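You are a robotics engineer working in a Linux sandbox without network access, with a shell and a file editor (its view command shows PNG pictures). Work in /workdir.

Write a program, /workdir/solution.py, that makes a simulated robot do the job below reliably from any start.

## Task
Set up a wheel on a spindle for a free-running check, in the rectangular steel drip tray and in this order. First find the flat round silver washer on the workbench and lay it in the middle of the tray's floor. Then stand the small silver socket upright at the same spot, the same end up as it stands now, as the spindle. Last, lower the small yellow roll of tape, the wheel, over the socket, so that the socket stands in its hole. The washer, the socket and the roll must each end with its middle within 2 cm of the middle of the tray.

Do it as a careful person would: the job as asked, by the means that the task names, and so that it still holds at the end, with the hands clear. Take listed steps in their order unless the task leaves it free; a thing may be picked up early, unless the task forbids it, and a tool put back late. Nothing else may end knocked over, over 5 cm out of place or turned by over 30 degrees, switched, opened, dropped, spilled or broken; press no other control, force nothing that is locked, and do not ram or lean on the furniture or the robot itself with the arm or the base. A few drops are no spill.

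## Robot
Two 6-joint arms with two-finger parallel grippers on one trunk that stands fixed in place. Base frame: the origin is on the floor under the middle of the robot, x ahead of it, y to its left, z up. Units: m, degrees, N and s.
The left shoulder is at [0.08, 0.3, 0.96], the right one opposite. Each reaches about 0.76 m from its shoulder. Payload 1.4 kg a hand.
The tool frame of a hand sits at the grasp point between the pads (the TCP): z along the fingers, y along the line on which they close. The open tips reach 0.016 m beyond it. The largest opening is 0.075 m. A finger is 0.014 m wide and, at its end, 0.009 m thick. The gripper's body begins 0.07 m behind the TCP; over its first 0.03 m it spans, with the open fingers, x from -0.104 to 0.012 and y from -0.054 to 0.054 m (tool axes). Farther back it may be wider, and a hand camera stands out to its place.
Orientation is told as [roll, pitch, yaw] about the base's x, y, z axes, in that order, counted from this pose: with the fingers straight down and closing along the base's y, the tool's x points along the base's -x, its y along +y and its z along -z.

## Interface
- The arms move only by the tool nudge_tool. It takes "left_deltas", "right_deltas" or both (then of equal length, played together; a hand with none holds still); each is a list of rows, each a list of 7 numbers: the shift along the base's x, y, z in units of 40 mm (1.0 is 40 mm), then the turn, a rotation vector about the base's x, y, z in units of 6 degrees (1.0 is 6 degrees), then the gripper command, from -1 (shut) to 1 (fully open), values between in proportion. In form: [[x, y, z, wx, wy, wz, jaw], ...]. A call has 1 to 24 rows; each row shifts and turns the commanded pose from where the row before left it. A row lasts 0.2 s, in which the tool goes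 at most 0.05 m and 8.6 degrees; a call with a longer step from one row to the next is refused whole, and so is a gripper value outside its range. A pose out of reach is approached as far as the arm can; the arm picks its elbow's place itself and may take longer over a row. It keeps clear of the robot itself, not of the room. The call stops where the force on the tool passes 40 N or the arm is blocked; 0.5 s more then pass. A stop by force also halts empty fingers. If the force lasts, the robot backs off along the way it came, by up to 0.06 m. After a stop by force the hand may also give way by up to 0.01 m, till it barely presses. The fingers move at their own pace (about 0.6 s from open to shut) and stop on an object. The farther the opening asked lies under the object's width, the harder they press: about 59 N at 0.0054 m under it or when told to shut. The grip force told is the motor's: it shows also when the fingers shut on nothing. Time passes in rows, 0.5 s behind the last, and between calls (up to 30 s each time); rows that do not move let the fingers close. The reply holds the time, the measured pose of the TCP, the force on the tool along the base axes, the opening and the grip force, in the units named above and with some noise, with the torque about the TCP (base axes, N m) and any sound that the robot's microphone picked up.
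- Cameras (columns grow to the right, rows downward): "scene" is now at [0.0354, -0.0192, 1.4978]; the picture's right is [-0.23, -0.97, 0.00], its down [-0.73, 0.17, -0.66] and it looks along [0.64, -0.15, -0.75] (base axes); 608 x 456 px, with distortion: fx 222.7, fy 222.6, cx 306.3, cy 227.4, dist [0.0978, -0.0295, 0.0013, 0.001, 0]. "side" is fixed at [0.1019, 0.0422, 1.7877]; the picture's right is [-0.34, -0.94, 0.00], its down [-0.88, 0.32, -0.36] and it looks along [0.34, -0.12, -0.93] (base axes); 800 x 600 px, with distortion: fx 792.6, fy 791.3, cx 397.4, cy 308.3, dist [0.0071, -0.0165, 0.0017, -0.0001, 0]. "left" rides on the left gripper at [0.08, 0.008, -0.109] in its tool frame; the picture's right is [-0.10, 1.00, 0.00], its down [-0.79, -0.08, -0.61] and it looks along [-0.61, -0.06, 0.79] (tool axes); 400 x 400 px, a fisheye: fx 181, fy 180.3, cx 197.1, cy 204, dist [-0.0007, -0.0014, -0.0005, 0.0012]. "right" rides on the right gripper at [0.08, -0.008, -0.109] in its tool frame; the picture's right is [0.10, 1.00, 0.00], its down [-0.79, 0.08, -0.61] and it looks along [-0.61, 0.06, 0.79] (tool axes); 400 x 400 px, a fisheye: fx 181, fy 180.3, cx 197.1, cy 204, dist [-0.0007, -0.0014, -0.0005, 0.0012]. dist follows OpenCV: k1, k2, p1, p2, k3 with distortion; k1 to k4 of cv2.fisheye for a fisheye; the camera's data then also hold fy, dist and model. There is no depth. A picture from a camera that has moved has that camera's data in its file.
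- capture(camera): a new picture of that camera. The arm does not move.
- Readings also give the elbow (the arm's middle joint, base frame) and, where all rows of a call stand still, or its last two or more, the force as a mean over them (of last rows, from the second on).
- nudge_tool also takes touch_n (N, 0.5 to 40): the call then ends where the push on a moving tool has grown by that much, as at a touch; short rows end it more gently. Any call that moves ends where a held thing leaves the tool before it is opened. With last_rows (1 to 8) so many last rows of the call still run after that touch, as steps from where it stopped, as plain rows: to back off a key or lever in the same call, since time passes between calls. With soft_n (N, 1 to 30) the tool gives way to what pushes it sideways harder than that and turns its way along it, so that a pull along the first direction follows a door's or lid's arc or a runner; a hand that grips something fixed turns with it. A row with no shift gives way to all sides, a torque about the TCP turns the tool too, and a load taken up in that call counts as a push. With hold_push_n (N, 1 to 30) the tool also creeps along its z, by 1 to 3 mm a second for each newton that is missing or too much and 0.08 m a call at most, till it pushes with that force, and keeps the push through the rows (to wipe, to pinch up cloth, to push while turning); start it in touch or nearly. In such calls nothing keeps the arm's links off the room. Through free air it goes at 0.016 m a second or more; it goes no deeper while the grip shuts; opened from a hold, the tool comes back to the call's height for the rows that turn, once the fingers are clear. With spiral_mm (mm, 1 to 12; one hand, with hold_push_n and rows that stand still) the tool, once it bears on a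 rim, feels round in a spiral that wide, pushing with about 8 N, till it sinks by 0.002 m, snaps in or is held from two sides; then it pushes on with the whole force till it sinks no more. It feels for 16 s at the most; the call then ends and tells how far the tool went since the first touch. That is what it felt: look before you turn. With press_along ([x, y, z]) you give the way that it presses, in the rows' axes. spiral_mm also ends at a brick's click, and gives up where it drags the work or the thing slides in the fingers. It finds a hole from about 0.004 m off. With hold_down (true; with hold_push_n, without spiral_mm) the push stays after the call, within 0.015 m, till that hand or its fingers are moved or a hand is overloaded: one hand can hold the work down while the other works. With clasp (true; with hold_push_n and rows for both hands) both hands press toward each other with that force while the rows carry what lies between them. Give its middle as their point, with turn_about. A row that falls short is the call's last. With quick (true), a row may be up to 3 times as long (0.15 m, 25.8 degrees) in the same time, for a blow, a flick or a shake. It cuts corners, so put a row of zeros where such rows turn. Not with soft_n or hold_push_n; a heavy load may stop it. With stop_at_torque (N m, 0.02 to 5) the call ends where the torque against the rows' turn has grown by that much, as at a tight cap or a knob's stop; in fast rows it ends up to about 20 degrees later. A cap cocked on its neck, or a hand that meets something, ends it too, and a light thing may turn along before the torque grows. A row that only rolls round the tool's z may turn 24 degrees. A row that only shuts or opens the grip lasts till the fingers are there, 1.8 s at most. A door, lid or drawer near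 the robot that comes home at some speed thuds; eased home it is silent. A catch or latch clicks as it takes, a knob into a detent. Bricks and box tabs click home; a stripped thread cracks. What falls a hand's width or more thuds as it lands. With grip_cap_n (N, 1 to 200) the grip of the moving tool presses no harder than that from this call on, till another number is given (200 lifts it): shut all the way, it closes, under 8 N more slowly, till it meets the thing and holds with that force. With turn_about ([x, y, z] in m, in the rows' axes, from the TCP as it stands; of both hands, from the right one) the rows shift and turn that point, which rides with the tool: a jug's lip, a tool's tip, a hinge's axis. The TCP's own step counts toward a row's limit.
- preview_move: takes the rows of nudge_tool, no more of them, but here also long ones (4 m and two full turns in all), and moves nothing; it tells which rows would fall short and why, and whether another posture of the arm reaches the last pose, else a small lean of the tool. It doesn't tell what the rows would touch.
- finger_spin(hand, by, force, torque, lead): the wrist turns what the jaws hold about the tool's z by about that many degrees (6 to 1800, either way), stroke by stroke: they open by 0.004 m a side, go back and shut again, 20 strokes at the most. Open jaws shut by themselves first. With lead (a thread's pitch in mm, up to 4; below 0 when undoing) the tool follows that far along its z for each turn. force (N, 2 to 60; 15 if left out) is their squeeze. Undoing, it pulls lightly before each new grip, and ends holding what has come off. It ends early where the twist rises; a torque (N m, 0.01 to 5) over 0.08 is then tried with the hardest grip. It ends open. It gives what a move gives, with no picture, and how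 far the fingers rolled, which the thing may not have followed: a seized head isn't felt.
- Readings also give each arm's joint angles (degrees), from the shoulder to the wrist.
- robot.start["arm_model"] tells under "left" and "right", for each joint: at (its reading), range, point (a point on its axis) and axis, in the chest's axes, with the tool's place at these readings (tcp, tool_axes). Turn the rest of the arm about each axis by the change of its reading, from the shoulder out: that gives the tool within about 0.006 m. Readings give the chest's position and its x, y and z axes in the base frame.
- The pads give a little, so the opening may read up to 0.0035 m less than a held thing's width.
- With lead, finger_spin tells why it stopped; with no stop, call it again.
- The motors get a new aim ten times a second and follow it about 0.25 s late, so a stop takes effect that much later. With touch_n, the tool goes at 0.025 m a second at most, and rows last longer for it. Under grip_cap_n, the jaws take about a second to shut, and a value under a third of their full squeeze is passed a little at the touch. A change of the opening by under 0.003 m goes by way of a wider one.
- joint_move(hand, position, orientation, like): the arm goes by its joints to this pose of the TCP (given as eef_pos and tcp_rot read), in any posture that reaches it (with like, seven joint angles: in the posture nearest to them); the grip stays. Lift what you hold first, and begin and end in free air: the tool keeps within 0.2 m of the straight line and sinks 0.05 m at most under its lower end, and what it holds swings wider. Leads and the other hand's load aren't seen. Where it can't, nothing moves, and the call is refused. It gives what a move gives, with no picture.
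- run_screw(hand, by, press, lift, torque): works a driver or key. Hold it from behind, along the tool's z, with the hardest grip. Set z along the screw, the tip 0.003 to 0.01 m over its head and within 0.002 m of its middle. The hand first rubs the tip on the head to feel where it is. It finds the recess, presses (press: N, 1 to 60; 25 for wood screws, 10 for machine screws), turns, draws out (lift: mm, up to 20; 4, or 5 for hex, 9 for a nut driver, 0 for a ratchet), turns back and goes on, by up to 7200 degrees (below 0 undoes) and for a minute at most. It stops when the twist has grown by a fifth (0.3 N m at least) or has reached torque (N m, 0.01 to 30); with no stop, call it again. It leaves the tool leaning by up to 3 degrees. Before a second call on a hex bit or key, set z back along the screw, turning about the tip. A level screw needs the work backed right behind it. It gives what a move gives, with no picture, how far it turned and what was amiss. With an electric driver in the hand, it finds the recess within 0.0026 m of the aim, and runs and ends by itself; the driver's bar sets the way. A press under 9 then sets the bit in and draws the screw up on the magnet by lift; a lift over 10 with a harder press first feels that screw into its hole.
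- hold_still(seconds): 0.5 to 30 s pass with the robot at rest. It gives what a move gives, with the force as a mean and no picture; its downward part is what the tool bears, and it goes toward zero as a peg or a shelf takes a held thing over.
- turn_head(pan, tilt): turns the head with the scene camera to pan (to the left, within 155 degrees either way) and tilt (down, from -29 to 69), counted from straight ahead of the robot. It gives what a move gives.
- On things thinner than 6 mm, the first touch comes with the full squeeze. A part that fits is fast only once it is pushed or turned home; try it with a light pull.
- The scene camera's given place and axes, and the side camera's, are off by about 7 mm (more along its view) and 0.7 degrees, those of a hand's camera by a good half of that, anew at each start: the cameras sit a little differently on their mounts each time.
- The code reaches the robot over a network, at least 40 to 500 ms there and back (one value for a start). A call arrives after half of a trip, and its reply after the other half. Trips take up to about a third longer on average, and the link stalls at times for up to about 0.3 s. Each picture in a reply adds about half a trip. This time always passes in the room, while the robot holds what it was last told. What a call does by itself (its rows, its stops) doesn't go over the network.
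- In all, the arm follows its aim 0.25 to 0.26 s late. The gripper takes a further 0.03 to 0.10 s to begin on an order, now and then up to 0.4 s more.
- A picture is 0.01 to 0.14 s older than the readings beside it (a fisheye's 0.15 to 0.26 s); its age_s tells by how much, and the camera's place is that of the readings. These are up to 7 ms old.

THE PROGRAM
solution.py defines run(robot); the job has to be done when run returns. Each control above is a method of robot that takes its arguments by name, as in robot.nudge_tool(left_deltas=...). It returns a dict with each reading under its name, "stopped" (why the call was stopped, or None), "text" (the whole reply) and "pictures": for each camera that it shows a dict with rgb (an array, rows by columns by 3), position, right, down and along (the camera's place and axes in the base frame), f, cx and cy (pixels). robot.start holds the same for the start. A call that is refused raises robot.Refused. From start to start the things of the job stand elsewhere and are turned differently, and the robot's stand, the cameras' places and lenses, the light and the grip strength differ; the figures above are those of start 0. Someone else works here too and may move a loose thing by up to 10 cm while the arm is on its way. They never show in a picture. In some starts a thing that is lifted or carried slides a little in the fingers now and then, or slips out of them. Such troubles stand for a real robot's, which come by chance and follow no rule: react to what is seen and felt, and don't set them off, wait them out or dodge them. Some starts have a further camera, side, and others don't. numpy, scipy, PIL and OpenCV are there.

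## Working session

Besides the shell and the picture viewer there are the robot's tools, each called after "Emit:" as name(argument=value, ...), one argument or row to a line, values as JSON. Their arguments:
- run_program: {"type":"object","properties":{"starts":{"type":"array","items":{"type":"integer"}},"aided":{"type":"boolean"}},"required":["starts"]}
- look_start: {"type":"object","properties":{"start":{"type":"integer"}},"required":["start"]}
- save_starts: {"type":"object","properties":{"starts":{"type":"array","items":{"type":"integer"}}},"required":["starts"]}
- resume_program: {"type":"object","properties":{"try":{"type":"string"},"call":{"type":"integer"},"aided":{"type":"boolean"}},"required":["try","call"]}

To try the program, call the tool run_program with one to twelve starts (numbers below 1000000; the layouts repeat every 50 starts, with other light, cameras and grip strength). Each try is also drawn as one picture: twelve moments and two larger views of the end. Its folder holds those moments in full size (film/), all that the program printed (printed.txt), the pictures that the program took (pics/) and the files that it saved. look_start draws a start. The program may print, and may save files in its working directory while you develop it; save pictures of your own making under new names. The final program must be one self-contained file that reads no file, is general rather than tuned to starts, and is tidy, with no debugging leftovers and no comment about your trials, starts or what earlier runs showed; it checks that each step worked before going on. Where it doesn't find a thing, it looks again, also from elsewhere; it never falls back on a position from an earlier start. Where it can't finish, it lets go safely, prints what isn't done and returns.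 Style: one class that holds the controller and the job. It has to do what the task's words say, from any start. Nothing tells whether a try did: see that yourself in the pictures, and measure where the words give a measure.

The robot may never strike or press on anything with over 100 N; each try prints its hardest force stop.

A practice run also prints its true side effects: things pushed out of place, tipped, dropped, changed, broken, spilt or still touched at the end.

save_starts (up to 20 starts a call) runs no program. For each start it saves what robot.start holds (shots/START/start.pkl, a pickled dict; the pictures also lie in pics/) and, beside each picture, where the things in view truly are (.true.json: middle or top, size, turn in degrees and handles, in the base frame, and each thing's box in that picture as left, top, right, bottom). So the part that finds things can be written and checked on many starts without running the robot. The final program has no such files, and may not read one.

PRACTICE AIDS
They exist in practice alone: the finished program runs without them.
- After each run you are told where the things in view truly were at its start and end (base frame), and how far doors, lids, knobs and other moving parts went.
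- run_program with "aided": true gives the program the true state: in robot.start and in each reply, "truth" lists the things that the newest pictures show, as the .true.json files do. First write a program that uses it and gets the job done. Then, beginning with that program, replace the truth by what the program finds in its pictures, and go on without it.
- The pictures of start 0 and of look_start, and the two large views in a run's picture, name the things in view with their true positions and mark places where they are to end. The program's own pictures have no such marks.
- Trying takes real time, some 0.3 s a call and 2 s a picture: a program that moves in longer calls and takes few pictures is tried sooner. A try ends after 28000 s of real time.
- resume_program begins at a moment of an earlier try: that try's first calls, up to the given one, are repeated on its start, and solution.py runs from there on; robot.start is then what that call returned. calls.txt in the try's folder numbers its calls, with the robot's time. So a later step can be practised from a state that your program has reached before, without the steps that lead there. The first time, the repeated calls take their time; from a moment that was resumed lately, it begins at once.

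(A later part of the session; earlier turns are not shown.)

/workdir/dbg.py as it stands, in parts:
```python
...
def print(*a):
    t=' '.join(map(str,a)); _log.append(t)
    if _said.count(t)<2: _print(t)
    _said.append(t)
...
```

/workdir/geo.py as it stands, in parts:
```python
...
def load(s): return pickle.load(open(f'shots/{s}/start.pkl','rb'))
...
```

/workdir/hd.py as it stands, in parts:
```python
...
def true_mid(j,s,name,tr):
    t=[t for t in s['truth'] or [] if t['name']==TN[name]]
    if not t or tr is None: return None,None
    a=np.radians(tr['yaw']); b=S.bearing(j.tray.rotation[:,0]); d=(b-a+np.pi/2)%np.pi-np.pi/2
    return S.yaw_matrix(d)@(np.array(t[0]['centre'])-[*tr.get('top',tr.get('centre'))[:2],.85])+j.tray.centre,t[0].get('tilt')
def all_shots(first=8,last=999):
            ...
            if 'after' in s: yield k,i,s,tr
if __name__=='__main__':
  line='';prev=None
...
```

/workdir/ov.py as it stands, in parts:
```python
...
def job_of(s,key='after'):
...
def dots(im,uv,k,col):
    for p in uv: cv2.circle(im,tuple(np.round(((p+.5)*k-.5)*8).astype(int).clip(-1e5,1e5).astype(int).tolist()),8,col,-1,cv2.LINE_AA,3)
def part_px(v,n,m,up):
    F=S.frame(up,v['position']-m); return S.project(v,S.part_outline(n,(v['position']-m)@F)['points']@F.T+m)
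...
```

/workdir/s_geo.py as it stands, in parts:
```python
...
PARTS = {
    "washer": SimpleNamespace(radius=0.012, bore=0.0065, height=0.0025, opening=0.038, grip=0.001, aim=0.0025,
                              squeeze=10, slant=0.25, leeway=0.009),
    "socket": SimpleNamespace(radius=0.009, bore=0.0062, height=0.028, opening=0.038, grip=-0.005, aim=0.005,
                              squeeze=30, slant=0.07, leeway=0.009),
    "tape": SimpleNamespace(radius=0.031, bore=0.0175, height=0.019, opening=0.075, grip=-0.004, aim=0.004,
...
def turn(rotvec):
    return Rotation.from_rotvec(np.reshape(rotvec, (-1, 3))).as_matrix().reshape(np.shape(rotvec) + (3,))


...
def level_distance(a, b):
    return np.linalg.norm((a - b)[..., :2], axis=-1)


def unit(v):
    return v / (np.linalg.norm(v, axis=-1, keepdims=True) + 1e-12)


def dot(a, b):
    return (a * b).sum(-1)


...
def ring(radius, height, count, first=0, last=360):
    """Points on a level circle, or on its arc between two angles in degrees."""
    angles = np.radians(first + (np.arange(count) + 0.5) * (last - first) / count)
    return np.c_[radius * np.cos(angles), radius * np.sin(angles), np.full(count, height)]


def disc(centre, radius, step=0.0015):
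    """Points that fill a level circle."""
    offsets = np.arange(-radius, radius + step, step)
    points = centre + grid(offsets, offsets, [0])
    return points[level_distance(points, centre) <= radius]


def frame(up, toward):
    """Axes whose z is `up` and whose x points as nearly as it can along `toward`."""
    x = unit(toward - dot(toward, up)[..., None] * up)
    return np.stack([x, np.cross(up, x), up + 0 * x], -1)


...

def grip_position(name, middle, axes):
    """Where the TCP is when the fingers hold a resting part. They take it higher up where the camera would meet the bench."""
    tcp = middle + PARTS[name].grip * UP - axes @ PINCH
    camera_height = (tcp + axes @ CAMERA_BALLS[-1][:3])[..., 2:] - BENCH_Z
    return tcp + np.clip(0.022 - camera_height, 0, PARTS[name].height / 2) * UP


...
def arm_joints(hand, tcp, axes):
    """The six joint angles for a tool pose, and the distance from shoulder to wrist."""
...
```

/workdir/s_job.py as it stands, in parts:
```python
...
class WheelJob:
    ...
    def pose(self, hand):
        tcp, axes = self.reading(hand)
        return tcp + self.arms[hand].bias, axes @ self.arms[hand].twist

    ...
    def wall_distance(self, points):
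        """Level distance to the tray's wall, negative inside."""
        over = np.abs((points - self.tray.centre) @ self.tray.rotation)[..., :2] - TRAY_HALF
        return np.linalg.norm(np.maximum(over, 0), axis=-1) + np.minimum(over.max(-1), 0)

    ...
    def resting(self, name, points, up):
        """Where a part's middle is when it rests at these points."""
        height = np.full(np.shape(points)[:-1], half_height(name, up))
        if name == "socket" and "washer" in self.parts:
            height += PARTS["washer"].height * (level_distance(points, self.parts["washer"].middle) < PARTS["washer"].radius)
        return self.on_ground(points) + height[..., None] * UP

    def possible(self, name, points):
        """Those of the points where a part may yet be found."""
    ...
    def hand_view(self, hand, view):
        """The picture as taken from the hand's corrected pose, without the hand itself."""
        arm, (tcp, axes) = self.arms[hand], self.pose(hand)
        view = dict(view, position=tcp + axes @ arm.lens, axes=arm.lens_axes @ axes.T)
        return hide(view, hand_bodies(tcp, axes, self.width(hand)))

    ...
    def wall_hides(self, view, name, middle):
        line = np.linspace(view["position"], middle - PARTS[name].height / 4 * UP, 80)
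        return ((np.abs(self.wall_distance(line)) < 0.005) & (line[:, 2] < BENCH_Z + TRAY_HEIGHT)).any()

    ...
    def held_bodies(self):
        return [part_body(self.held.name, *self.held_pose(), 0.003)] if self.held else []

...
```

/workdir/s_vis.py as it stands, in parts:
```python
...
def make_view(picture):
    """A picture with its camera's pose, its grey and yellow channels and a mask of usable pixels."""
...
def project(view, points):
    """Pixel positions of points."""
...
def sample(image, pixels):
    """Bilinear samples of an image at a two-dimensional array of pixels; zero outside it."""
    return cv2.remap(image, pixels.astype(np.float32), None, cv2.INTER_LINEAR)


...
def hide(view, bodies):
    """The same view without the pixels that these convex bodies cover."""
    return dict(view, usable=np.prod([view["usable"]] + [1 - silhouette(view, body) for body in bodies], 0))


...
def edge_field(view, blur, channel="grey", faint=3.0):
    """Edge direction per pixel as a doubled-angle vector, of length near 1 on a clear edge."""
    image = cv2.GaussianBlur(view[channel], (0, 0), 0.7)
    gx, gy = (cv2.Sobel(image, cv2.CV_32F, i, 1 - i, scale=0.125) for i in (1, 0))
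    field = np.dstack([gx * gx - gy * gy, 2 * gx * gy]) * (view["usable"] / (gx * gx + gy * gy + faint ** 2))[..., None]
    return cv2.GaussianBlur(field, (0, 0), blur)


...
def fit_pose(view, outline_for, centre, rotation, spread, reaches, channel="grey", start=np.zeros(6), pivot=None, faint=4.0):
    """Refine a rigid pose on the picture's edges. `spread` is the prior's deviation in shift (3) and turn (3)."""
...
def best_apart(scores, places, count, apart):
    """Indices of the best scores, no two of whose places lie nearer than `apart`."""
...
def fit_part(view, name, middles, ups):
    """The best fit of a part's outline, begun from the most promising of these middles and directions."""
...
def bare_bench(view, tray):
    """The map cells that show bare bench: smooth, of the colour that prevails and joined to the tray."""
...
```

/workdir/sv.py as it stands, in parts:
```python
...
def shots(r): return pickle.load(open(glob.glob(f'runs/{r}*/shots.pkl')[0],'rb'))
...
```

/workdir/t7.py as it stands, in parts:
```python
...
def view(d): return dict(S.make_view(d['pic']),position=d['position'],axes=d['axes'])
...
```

View /workdir/v/b.png

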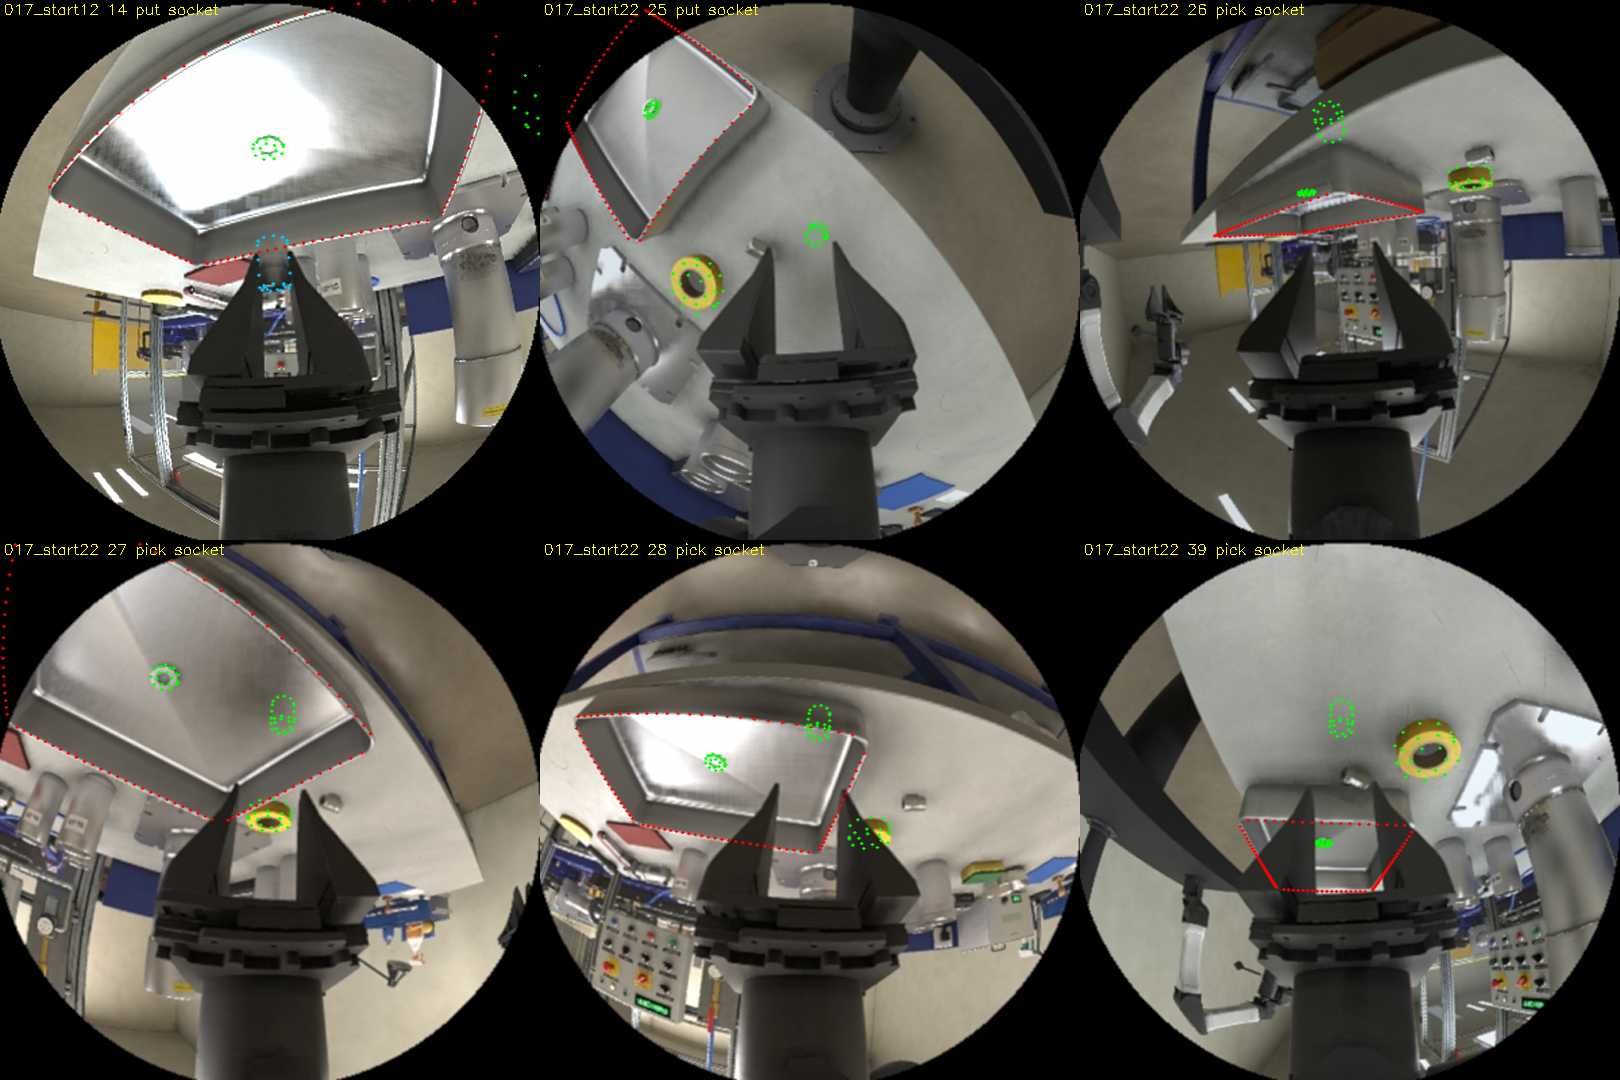

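View /workdir/v/a.png

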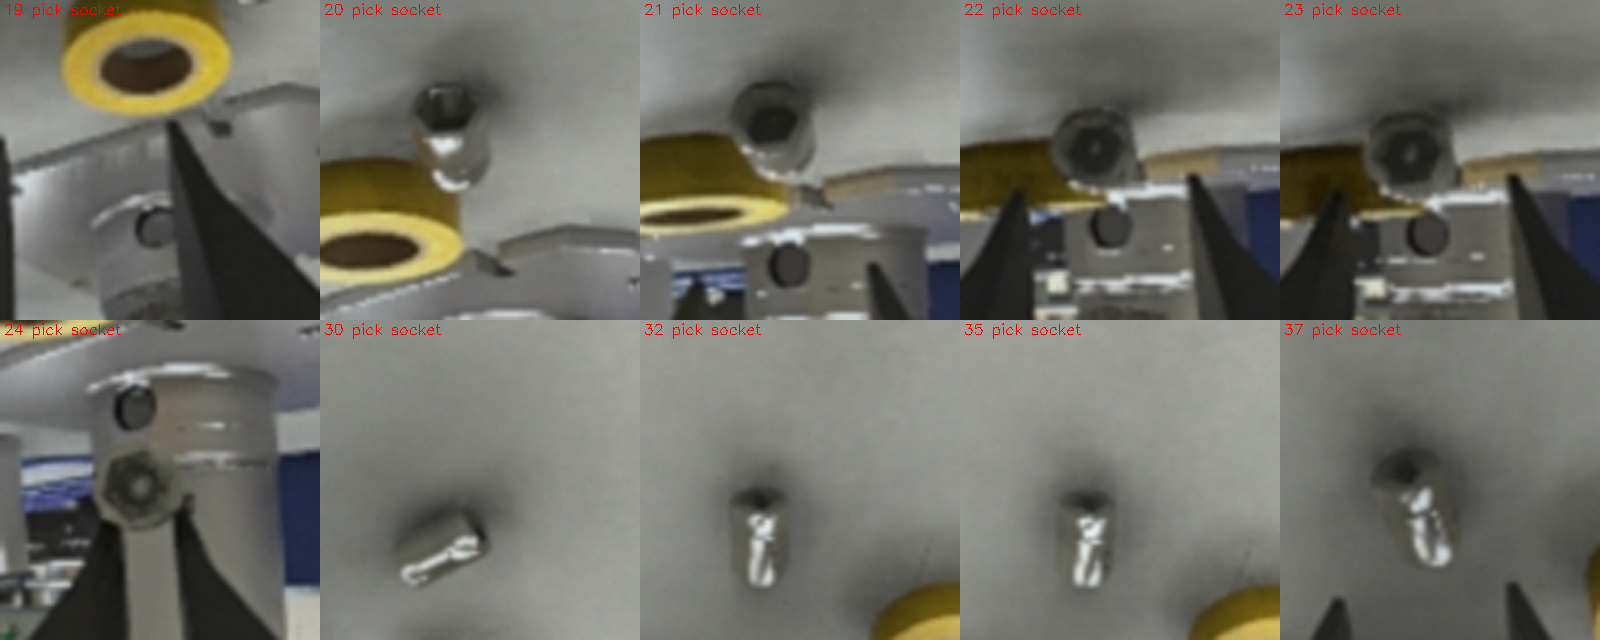

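```bash
cd /workdir && cat > fp.py <<'E'
# collect true and false wide-search candidates: fp.py part-of-2
from hd import *
import os
os.environ['OMP_NUM_THREADS']='1'; cv2.setNumThreads(1)
rng=np.random.default_rng(int(sys.argv[1])); out=[]; n=0
for k,i,s,tr in all_shots(13):
    log=open(f'runs/{k}/log.txt').read().split('\n')
    a=[a for a,l in enumerate(log) if f' #{i} ' in l]
    if not a or tr is None or not any(' r0.0' in l for l in log[a[0]+1:a[0]+3]): continue
    j=job_of(s)
    lying=any(t['name']=='socket' and t.get('tilt',0)>60 for t in s['truth'] or [])
    n+=1
    if n%2!=int(sys.argv[1]) or (rng.random()>.45 and not lying): continue
    v=S.hide(j.hand_view(s['cam'],S.make_view(s['pic'])),j.held_bodies()); tcp=j.pose(s['cam'])[0]
    for name in('washer','socket'):
        m,tilt=true_mid(j,s,name,tr)
        if j.held and j.held.name==name: m=None
        P=S.disc(tcp*[1,1,0],.13,.002); P=P[np.abs(j.wall_distance(P))>.006]
        oth=[true_mid(j,s,o,tr)[0] for o in S.PARTS if o!=name]
        for o,q in zip([o for o in S.PARTS if o!=name],oth):
            if q is not None and j.wall_distance(q)>0: P=P[S.level_distance(P,q)>S.PARTS[o].radius+.006]
        for an,ups in ([('U',S.UPRIGHT),('L',S.LYING)] if name=='socket' else [('U',S.UPRIGHT)]):
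            F=P if m is None else P[S.level_distance(P,m)>.035]
            f=S.fit_part(v,name,j.resting(name,F,ups[0]),ups); out.append((k,i,name,an,False,f))
            if m is not None and S.level_distance(m,tcp)<.13 and (tilt>60)==(an=='L') and not j.wall_hides(v,name,m):
                f=S.fit_part(v,name,j.resting(name,S.disc(m,.014),ups[0]),ups); out.append((k,i,name,an,True,f))
pickle.dump(out,open(f'fp{sys.argv[1]}.pkl','wb')); print(len(out))
E
time (OMP_NUM_THREADS=1 timeout 560 python3 fp.py 0 & OMP_NUM_THREADS=1 timeout 560 python3 fp.py 1; wait)
```

```text
real	9m20.023s
user	16m45.089s
sys	1m33.654s
```

```bash
cd /workdir && cat > hv.py <<'E'
# cache of hover views with truth
from hd import *
out=[]
for k,i,s,tr in all_shots(13):
    log=open(f'runs/{k}/log.txt').read().split('\n')
    a=[a for a,l in enumerate(log) if f' #{i} ' in l]
    if not a or tr is None or not any(' r0.0' in l for l in log[a[0]+1:a[0]+3]): continue
    j=job_of(s)
    out.append(dict(k=k,i=i,s=s,T={n:true_mid(j,s,n,tr) for n in S.PARTS}))
pickle.dump(out,open('hv.pkl','wb')); print(len(out))
E
python3 hv.py; cat > bl.py <<'E'
from hd import *
import time
def blob_scores(view,name,middles,faint=4,k=1.0,gap=.007):
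    f=S.edge_field(view,1.0,'grey',faint); f=np.dstack([f,np.linalg.norm(f,axis=2)])
    R={'washer':.013,'socket':.016}[name]
    inner=np.vstack([S.ring(R*r,0,n) for r,n in((.25,4),(.55,10),(.85,14))]); outer=S.ring(R+gap,0,24)
    axes=np.swapaxes(S.frame(S.unit(view['position']-middles),S.UP),1,2)
    a=S.sample(f,S.project(view,inner@axes+middles[:,None])).mean(1); b=S.sample(f,S.project(view,outer@axes+middles[:,None])).mean(1)
    return a[:,2]-np.hypot(a[:,0],a[:,1])-k*b[:,2]
if __name__=='__main__':
  H=pickle.load(open('hv.pkl','rb')); cases=[]
  for h in H:
    s=h['s']; j=job_of(s); v=S.hide(j.hand_view(s['cam'],S.make_view(s['pic'])),j.held_bodies()); tcp=j.pose(s['cam'])[0]
    for name in('washer','socket'):
        m,tilt=h['T'][name]
        if m is None or (j.held and j.held.name==name) or S.level_distance(m,tcp)>.13 or j.wall_hides(v,name,m): continue
        o=[h['T'][x][0] for x in S.PARTS if x!=name and h['T'][x][0] is not None]
        if any(S.level_distance(x,m)<.02 for x in o): continue
        P=S.disc(tcp*[1,1,0],.14,.004); P=P[np.abs(j.wall_distance(P))>.006]
        for x in o: P=P[S.level_distance(P,x)>.03]
        cases.append((h['k'],h['i'],name,tilt,v,j.resting(name,P,S.UP),m,j.wall_distance(m)<0))
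    if len(cases)>=330: break
  for faint,k in((4,1),(4,.5),(8,.5),(8,1),(2.5,.5)):
    R={}
    for kk,i,name,tilt,v,M,m,inn in cases:
        sc=blob_scores(v,name,M,faint,k); b=S.best_apart(sc,M,12,.02)
        d=np.linalg.norm(S.project(v,M[b])-S.project(v,m[None]),axis=1)*np.linalg.norm(m-v['position'])/181
        r=np.flatnonzero(d<.016); R.setdefault((name,'tray' if inn else 'bench',tilt>60),[]).append(r[0] if len(r) else 12)
    print(faint,k,{a:np.bincount(np.minimum(b,12),minlength=13).tolist() for a,b in R.items()})
E
time python3 bl.py
```

```text
546
4 1 {('washer', 'bench', False): [52, 9, 5, 5, 1, 1, 0, 0, 0, 1, 0, 0, 6], ('washer', 'tray', False): [63, 3, 0, 1, 0, 0, 0, 0, 0, 0, 0, 0, 0], ('socket', 'bench', False): [53, 19, 9, 1, 1, 2, 1, 1, 6, 2, 0, 1, 9], ('socket', 'tray', True): [5, 1, 1, 3, 0, 0, 0, 0, 0, 0, 0, 0, 0], ('socket', 'tray', False): [0, 0, 1, 0, 0, 0, 0, 0, 0, 0, 0, 0, 1], ('socket', 'bench', True): [6, 0, 2, 1, 0, 0, 0, 0, 0, 0, 0, 0, 0]}
4 0.5 {('washer', 'bench', False): [40, 12, 11, 8, 3, 1, 2, 0, 0, 0, 0, 1, 2], ('washer', 'tray', False): [47, 12, 6, 0, 2, 0, 0, 0, 0, 0, 0, 0, 0], ('socket', 'bench', False): [57, 9, 9, 5, 1, 4, 2, 1, 2, 2, 3, 6, 4], ('socket', 'tray', True): [4, 1, 4, 1, 0, 0, 0, 0, 0, 0, 0, 0, 0], ('socket', 'tray', False): [0, 0, 0, 1, 0, 0, 0, 0, 0, 0, 0, 0, 1], ('socket', 'bench', True): [6, 0, 1, 1, 0, 0, 0, 1, 0, 0, 0, 0, 0]}
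8 0.5 {('washer', 'bench', False): [40, 18, 7, 6, 3, 0, 1, 1, 2, 0, 0, 0, 2], ('washer', 'tray', False): [47, 4, 9, 7, 0, 0, 0, 0, 0, 0, 0, 0, 0], ('socket', 'bench', False): [50, 6, 7, 10, 5, 6, 2, 5, 4, 3, 1, 3, 3], ('socket', 'tray', True): [6, 4, 0, 0, 0, 0, 0, 0, 0, 0, 0, 0, 0], ('socket', 'tray', False): [0, 0, 0, 0, 1, 0, 1, 0, 0, 0, 0, 0, 0], ('socket', 'bench', True): [8, 0, 0, 1, 0, 0, 0, 0, 0, 0, 0, 0, 0]}
8 1 {('washer', 'bench', False): [56, 11, 4, 1, 1, 1, 1, 0, 2, 0, 0, 0, 3], ('washer', 'tray', False): [54, 12, 0, 1, 0, 0, 0, 0, 0, 0, 0, 0, 0], ('socket', 'bench', False): [56, 3, 4, 7, 7, 7, 5, 3, 4, 4, 0, 1, 4], ('socket', 'tray', True): [7, 3, 0, 0, 0, 0, 0, 0, 0, 0, 0, 0, 0], ('socket', 'tray', False): [0, 0, 1, 0, 0, 0, 0, 0, 0, 0, 0, 0, 1], ('socket', 'bench', True): [8, 0, 1, 0, 0, 0, 0, 0, 0, 0, 0, 0, 0]}
2.5 0.5 {('washer', 'bench', False): [38, 13, 6, 11, 4, 3, 0, 0, 0, 0, 0, 0, 5], ('washer', 'tray', False): [39, 17, 6, 3, 2, 0, 0, 0, 0, 0, 0, 0, 0], ('socket', 'bench', False): [54, 20, 5, 2, 3, 1, 3, 4, 2, 1, 1, 0, 9], ('socket', 'tray', True): [4, 0, 1, 2, 1, 2, 0, 0, 0, 0, 0, 0, 0], ('socket', 'tray', False): [0, 0, 0, 1, 0, 0, 0, 0, 0, 0, 0, 0, 1], ('socket', 'bench', True): [6, 0, 1, 0, 0, 1, 0, 0, 0, 0, 0, 0, 1]}
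real	1m47.475s
user	1m26.904s
sys	0m22.722s
```

```bash
cd /workdir && cat > le.py <<'E'
from hd import *
import time
cv2.setNumThreads(1)
def short_edges(field):
    soft=cv2.GaussianBlur(field,(0,0),0.8); d=S.unit(soft)
    angle=np.arctan2(soft[...,1],soft[...,0])/2
    along=np.dstack([-np.sin(angle),np.cos(angle)])
    px=np.indices(field.shape[:2])[::-1].transpose(1,2,0)
    wide=cv2.GaussianBlur(field,(0,0),1.0)
    run=np.max([np.mean([S.dot(S.sample(wide,px+w*k*along),d)>.2 for k in(12,20,28,36)],0) for w in(1,-1)],0)
    return field*np.clip(2.5-2.5*run,0,1)[...,None].astype(np.float32)
if __name__=='__main__':
    H=pickle.load(open('hv.pkl','rb')); ims=[]
    for k,i in(('017_start12',14),('017_start22',25),('017_start22',26),('017_start22',27)):
        s=[h for h in H if(h['k'],h['i'])==(k,i)][0]['s']; j=job_of(s); v=S.hide(j.hand_view(s['cam'],S.make_view(s['pic'])),j.held_bodies())
        f=S.edge_field(v,.6); g=short_edges(f); a,b=np.linalg.norm(f,axis=2),np.linalg.norm(g,axis=2)
        ims.append(cv2.resize(np.dstack([b,b,a])[:260]*255,None,fx=2,fy=2))
    cv2.imwrite('v/a.png',np.vstack([np.hstack(ims[:2]),np.hstack(ims[2:])]))
E
python3 le.py
```

```text
[ WARN:0@1.658] global loadsave.cpp:1063 imwrite_ Unsupported depth image for selected encoder is fallbacked to CV_8U.
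```

View /workdir/v/a.png

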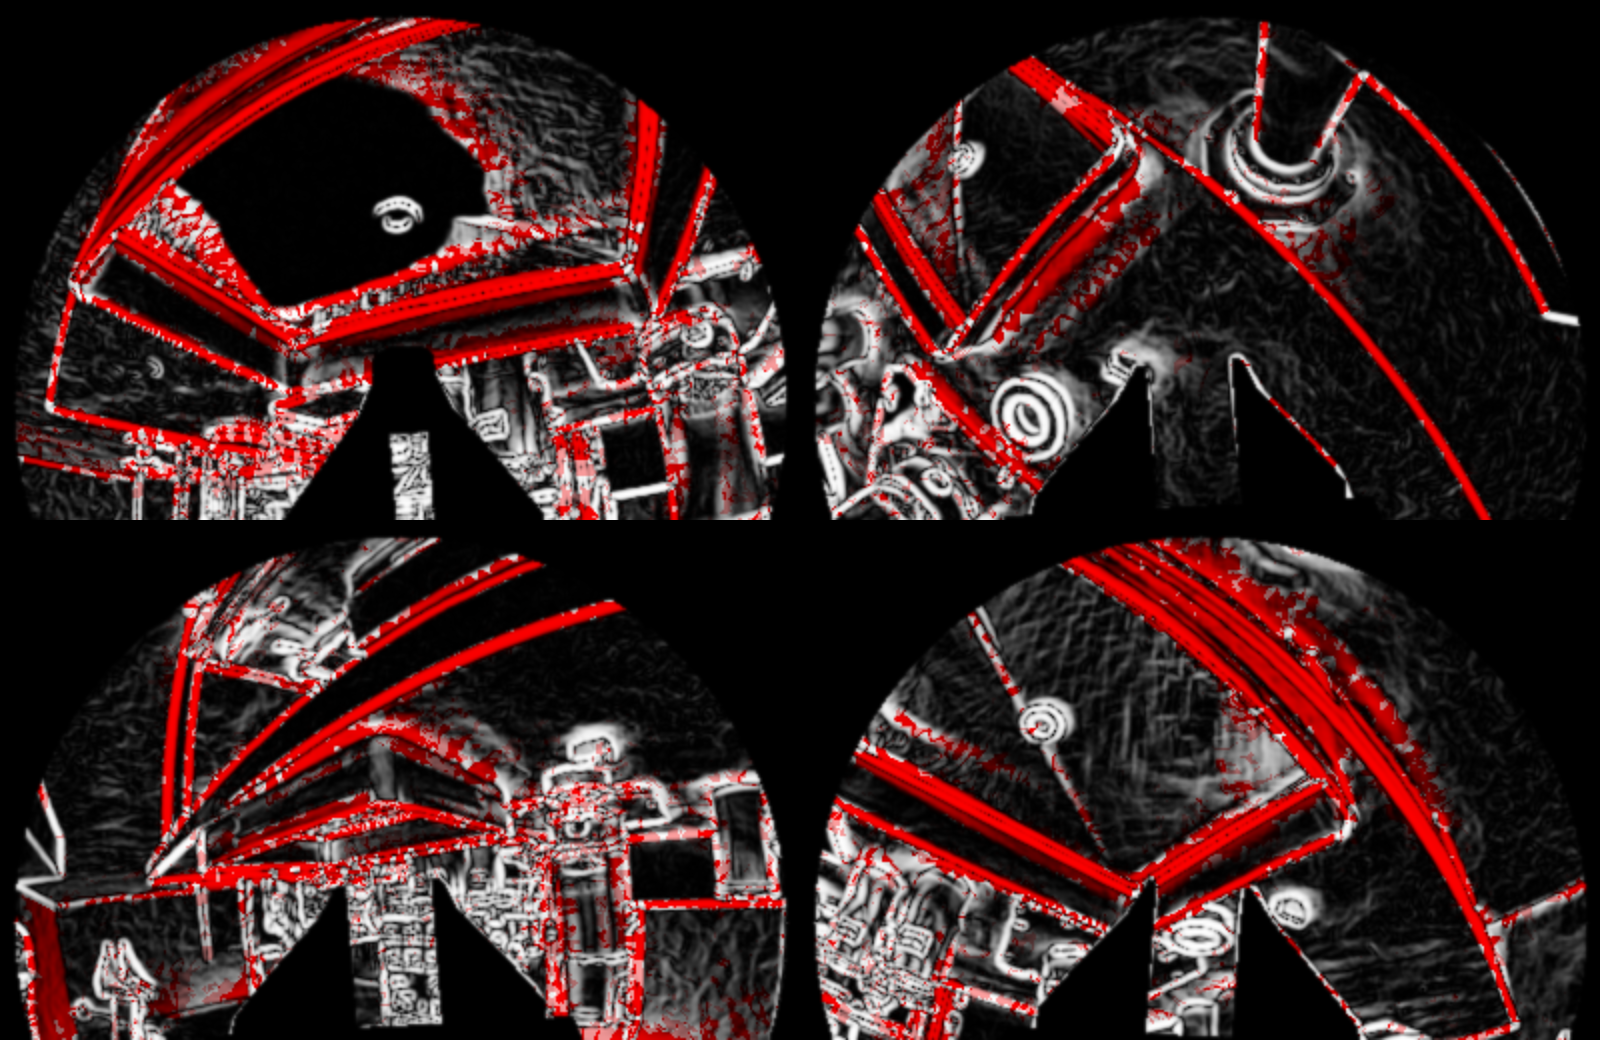

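```bash
cd /workdir && cat bm.py | head -20; cat > bn.py <<'E'
# bench maps of the runs
from hd import *
B={}
for r in sorted(glob.glob('runs/*/shots.pkl')):
    k=r.split('/')[1]
    if int(k[:3])<13: continue
    sh=pickle.load(open(r,'rb'))['shots']; view=S.make_view(sh[0]['pic']); t=sh[1]['before']['tray']
    fit=S.fit_pose(view,S.tray_outline,t.centre,t.rotation,[0.02,0.02,0.008,0.012,0.012,0.1],(4,3,2,2,1.5,1.5))
    righted=t.rotation@fit.rotation.T; c=view['position']+righted@(fit.centre-view['position'])
    B[k]=S.bare_bench(dict(view,position=view['position']+t.centre-c,axes=view['axes']@righted.T),t)
pickle.dump(B,open('bn.pkl','wb'))
E
python3 bn.py; cat > fp.py <<'E'
from hd import *
from le import short_edges
import time
w=int(sys.argv[1]); rng=np.random.default_rng(w); out=[]; t0=time.time()
H=pickle.load(open('hv.pkl','rb')); B=pickle.load(open('bn.pkl','rb'))
ly=lambda h:(h['T']['socket'][1] or 0)>60
H=[h for h in H if ly(h) or (h['k'],h['i'])==('017_start12',14)]+[H[i] for i in np.random.default_rng(0).permutation(len(H)) if not ly(H[i])]
ef=S.edge_field
for h in H[w::2]:
    if time.time()-t0>520: break
    s=h['s']; j=job_of(s); j.bench=B[h['k']]; j.ruled_out={n:[] for n in S.PARTS}
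    v=S.hide(j.hand_view(s['cam'],S.make_view(s['pic'])),j.held_bodies()); tcp=j.pose(s['cam'])[0]
    raw=ef(v,.6); fl=[raw,short_edges(raw)]; busy=cv2.GaussianBlur(np.linalg.norm(raw,axis=2),(0,0),6)
    for name in('washer','socket'):
        m,tilt=h['T'][name]
        if j.held and j.held.name==name: m=None
        P=j.possible(name,S.disc(tcp*[1,1,0],.13,.002))
        for x in S.PARTS:
            if h['T'][x][0] is not None and not(j.held and j.held.name==x): P=P[S.level_distance(P,h['T'][x][0])>(.035 if x==name else S.PARTS[x].radius+.012)]
        P=P[S.sample(busy,S.project(v,j.resting(name,P,S.UP))[None])[0]>.12]
        covered=m is not None and any(h['T'][x][0] is not None and S.level_distance(h['T'][x][0],m)<.02 for x in S.PARTS if x!=name and x!='washer')
        for an,ups in ([('U',S.UPRIGHT),('L',S.LYING)] if name=='socket' else [('U',S.UPRIGHT)]):
            for true in(False,True):
                if true and not(m is not None and not covered and S.level_distance(m,tcp)<.13 and (tilt>60)==(an=='L') and not j.wall_hides(v,name,m)): continue
                if not true and (len(P)==0 or an=='L' and rng.random()<.5): continue
                r=[]
                for f in fl:
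                    S.edge_field=lambda *a,**k:f
                    r.append(S.fit_part(v,name,j.resting(name,S.disc(m,.016) if true else P,ups[0]),ups))
                out.append((h['k'],h['i'],name,an,true,r))
pickle.dump(out,open(f'fp{w}.pkl','wb')); print(len(out))
E
(OMP_NUM_THREADS=1 python3 fp.py 0 & OMP_NUM_THREADS=1 python3 fp.py 1; wait); cat > fq.py <<'E'
import pickle,numpy as np
np.set_printoptions(precision=2,suppress=True,linewidth=200)
O=pickle.load(open('fp0.pkl','rb'))+pickle.load(open('fp1.pkl','rb'))
for key in(('washer','U'),('socket','U'),('socket','L')):
  for t in(True,False):
    for k in(0,1):
        q=np.array([o[5][k].quality for o in O if o[2:5]==key+(t,)]); print(key,t,k,len(q),np.percentile(q,[0,5,15,50,85,95,100]))
E
python3 fq.py
```

```text
import sys,glob,pickle; from ov import *
class R:
    def __init__(s,p): s.p=p
    def turn_head(s,**k): pass
    def capture(s,camera): return dict(pictures=dict(scene=s.p))
_c=S.clutter; last={}
def cl(v,b): last['v']=v; return _c(v,b)
S.clutter=cl
def surveyed(s):
    j=job_of(s,'before'); j.robot=R(s['pic']); j.park=lambda h:None; j.parts={}; j.held=None
    j.ruled_out={n:[] for n in S.PARTS}; j.tray=None; j.surveys=0; j.survey(); j.scene=last['v']; return j
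def surveys():
    seen={}
    for r in sorted(glob.glob('runs/*/shots.pkl')):
        k=r.split('/')[1]
        if int(k[:3])>=8 and k.split('start')[1] not in seen:
            seen[k.split('start')[1]]=(k,pickle.load(open(r,'rb'))['shots'][0])
    return list(seen.values())
def picture(j,k):
    top=S.sample(j.scene['rgb'],S.map_pixels(j.scene)).astype(float)
451
446
('washer', 'U') True 0 76 [0.27 0.47 0.57 0.67 0.75 0.81 0.87]
('washer', 'U') True 1 76 [0.26 0.46 0.55 0.66 0.75 0.8  0.84]
('washer', 'U') False 0 285 [0.16 0.2  0.25 0.37 0.51 0.57 0.73]
('washer', 'U') False 1 285 [0.11 0.17 0.21 0.29 0.47 0.54 0.66]
('socket', 'U') True 0 79 [0.15 0.22 0.28 0.63 0.73 0.77 0.86]
('socket', 'U') True 1 79 [0.15 0.22 0.28 0.6  0.69 0.73 0.75]
('socket', 'U') False 0 285 [0.07 0.2  0.25 0.31 0.39 0.43 0.58]
('socket', 'U') False 1 285 [0.05 0.18 0.22 0.27 0.36 0.4  0.58]
('socket', 'L') True 0 19 [0.33 0.39 0.44 0.52 0.61 0.66 0.7 ]
('socket', 'L') True 1 19 [0.33 0.38 0.4  0.52 0.54 0.58 0.59]
('socket', 'L') False 0 153 [0.22 0.27 0.33 0.45 0.54 0.57 0.61]
('socket', 'L') False 1 153 [0.08 0.22 0.27 0.35 0.46 0.5  0.6 ]
```

```bash
cd /workdir && cat > fv.py <<'E'
from hd import *
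H={(h['k'],h['i']):h for h in pickle.load(open('hv.pkl','rb'))}
O=pickle.load(open('fp0.pkl','rb'))+pickle.load(open('fp1.pkl','rb'))
def tile(o):
    s=H[o[:2]]['s']; j=job_of(s); v=j.hand_view(s['cam'],S.make_view(s['pic'])); f=o[5][1]; c=S.project(v,f.centre); k=2.6; h=31
    im=cv2.resize(cv2.getRectSubPix(s['pic']['rgb'],(2*h,2*h),tuple(map(float,c))),None,fx=k,fy=k,interpolation=cv2.INTER_CUBIC)
    dots(im,part_px(v,o[2],f.centre,f.rotation[:,2])[::3]-c+h-.5,k,(0,255,0))
    cv2.putText(im,f"{o[0][1:3]}/{o[0][9:]}#{o[1]} {f.quality:.2f}",(2,12),0,.42,(255,0,0),1); cv2.putText(im,f"s{f.support:.2f} v{f.shown:.2f} d{np.linalg.norm(f.centre-v['position']):.2f}",(2,155),0,.42,(255,0,0),1); return im
rows=[]
for key,t in((('washer','U'),False),(('socket','U'),False),(('socket','L'),False),(('washer','U'),True),(('socket','U'),True),(('socket','L'),True)):
    L=sorted([o for o in O if o[2:5]==key+(t,)],key=lambda o:o[5][1].quality*(1 if t else -1))
    L=L[:50:5] if key[0]=='washer' and not t else L[:20:2] if key[0]=='socket' and (key[1]=='U' or not t) else L[:10]
    rows.append(np.hstack([tile(o) for o in L]))
cv2.imwrite('v/a.png',np.vstack(rows)[...,::-1])
E
python3 fv.py
```

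```text
(no output)
```

View /workdir/v/a.png

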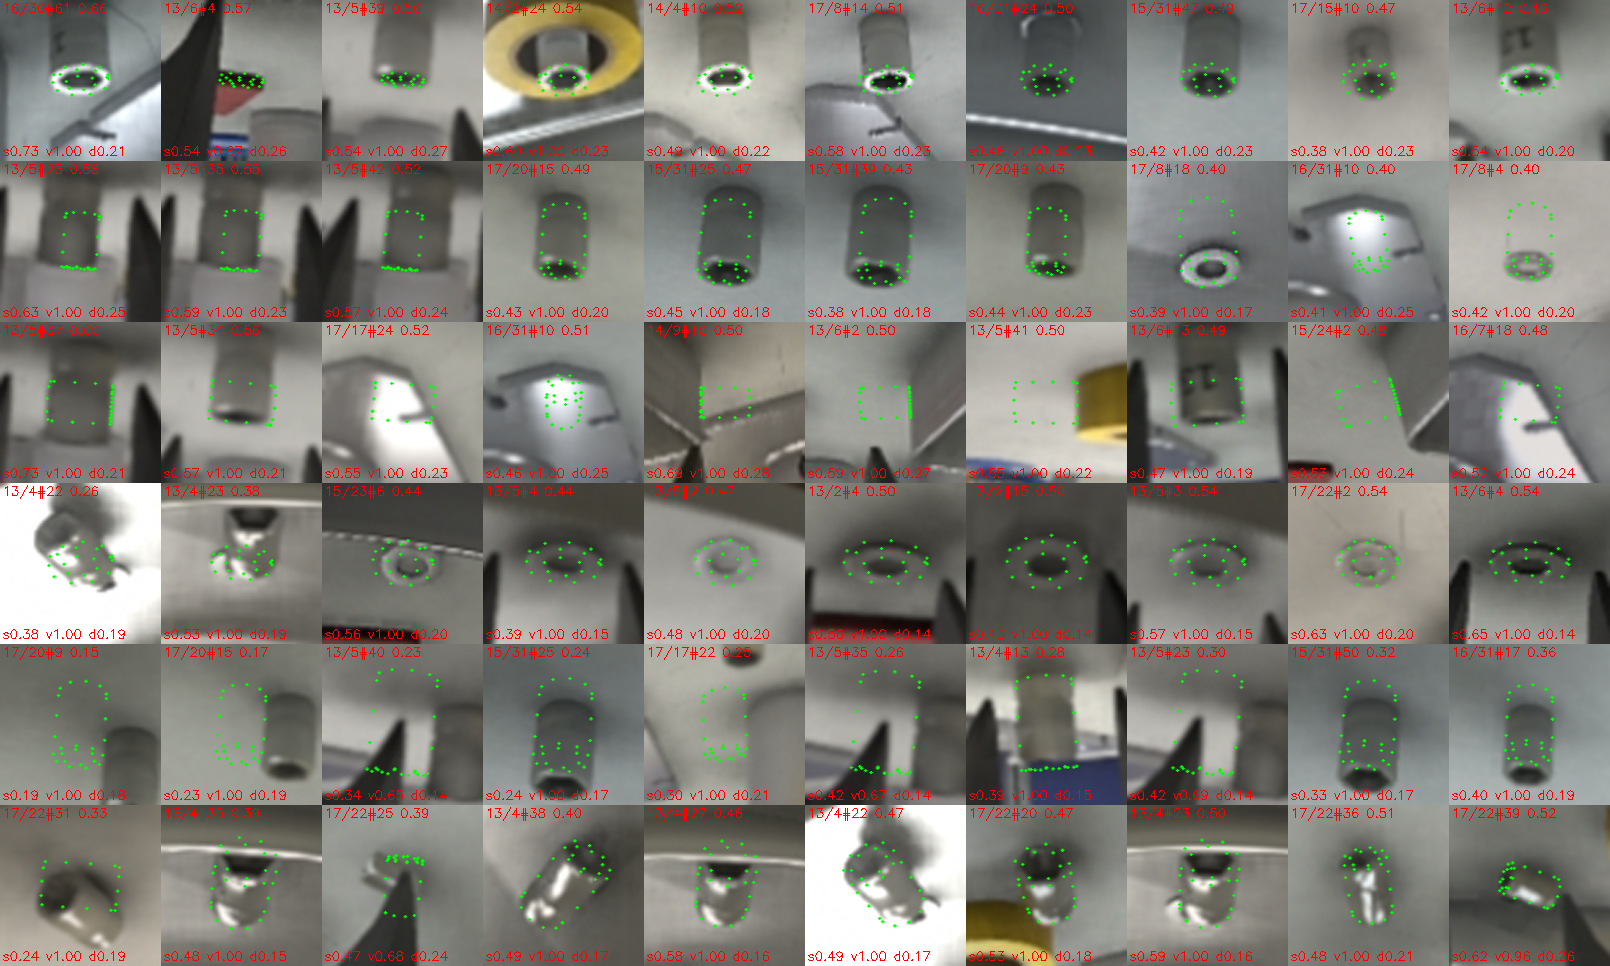

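```bash
cd /workdir && sed -n '96,104p' runs/017_start22/calls.txt | cut -c1-200; python3 - <<'E'
from hd import *
d=pickle.load(open('runs/017_start22/shots.pkl','rb'))
for n,h,rows,b,a,F,T,st,tag in d['plays']:
    if 96<=n<=104:
        tcp,A=b; 
        for r in rows: tcp=tcp+r[:3]; A=S.turn(r[3:])@A
        print(n,len(rows),'want',np.degrees(S.arm_joints(h,tcp,A)[0]),'got',np.degrees(S.arm_joints(h,*a)[0]),a[0]*1e3,F,st)
print(d['shots'][25]['st']['left_joint angles'],d['shots'][25]['st']['text'][:300])
import pickle
st=pickle.load(open('shots/0/start.pkl','rb'))
for j in st['arm_model']['left']['joints'] if 'joints' in st['arm_model']['left'] else st['arm_model']['left'].items(): print(j)
E
```

```text
96 167.3 s nudge_tool
97 169.0 s nudge_tool
98 169.3 s capture
99 176.5 s nudge_tool
100 177.7 s nudge_tool
101 178.9 s nudge_tool
102 180.1 s nudge_tool
103 181.3 s nudge_tool
104 182.5 s nudge_tool
96 1 want [ -7.2  22.  118.9 -17.3 -15.9  10.8] got [ -7.2  22.2 119.  -17.7 -15.9  10.5] [544.3 201.  884.5] [0.5, 0.0, 1.3] None
97 5 want [ -7.2  13.4 108.8  -0.1 -15.9  10.5] got [ -7.1  14.2 110.   -0.6 -16.   10.6] [545.6 200.7 961.1] [-0.2, 0.2, -2.3] None
99 19 want [  2.2  44.9  56.8  95.2 -21.8 -50.6] got [ -0.7  40.5  57.2  86.2 -16.7 -45.5] [455.3 217.4 965.2] [-1.1, -0.4, 0.1] None
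100 5 want [  1.8  44.1  55.6  96.5 -21.  -50.8] got [ -0.6  40.6  58.3  86.2 -17.2 -45.7] [452.  217.  961.7] [2.4, 0.1, 1.6] None
101 5 want [  1.8  44.1  55.6  96.5 -21.  -50.8] got [ -0.6  40.7  58.9  86.3 -17.2 -46.6] [449.9 216.5 959. ] [8.2, 0.3, 2.3] None
102 5 want [  1.8  44.1  55.6  96.5 -21.  -50.8] got [ -0.4  40.6  60.2  86.2 -17.7 -46.8] [446.3 216.5 956.1] [1.8, -0.2, 0.1] None
103 4 want [  1.8  44.1  55.6  96.5 -21.  -50.8] got [ -0.2  40.7  60.1  86.3 -17.7 -47. ] [446.6 217.2 956.2] [3.9, -0.5, 0.9] None
104 1 want [ -0.2  40.7  60.1  86.3 -17.7 -47. ] got [ -0.1  40.5  60.9  86.4 -18.2 -47.3] [443.7 216.6 955.3] [-1.7, -0.4, -2.3] None
[0.1, 40.4, 0.0, 61.0, 86.3, 71.8, 47.2] time: 182.5
left_eef_pos: [0.4437, 0.2166, 0.9553]
left_tcp_rot: [-6.7, 18.6, 47.3]
left_contact_force: [-1.7, -0.4, -2.3]
left_mean force: [0.82, -0.53, -1.1]
left_torque: [0.01, -0.23, -0.03]
left_grip_width: 0.038
left_gripper_force: 0.2
left_joint angles: [0.1, 40.4, 0.0, 61.0, 86.3, 71.8, 47.2]
('at', [-0.29, 26.72, 0.0, 93.28, 59.99, 89.61, -0.32])
('range', [[-148.0, 173.0], [-88.0, 118.0], [0.0, 0.0], [2.0, 175.0], [-88.0, 88.0], [2.0, 178.0], [-118.0, 118.0]])
('point', [[0.06, 0.3, -0.0409], [0.08, 0.3001, 0.0], [0.08, 0.3001, 0.0], [0.1987, 0.3007, 0.2358], [0.4409, 0.3019, 0.1652], [0.4804, 0.3022, 0.0913], [0.4409, 0.3017, 0.0559]])
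('axis', [[0.0, 0.0, -1.0], [-0.0051, 1.0, 0.0], [0.0, 0.0, 0.0], [-0.0051, 1.0, 0.0], [-0.0051, 1.0, 0.0], [1.0, 0.0051, 0.0002], [-0.0002, 0.0069, 1.0]])
('slides', [False, False, False, False, False, False, False])
('tcp', [0.3969, 0.3008, -0.0751])
('tool_axes', [[-1.0, 0.0004, -0.0002], [0.0004, 1.0, -0.0069], [0.0002, -0.0069, -1.0]])
```

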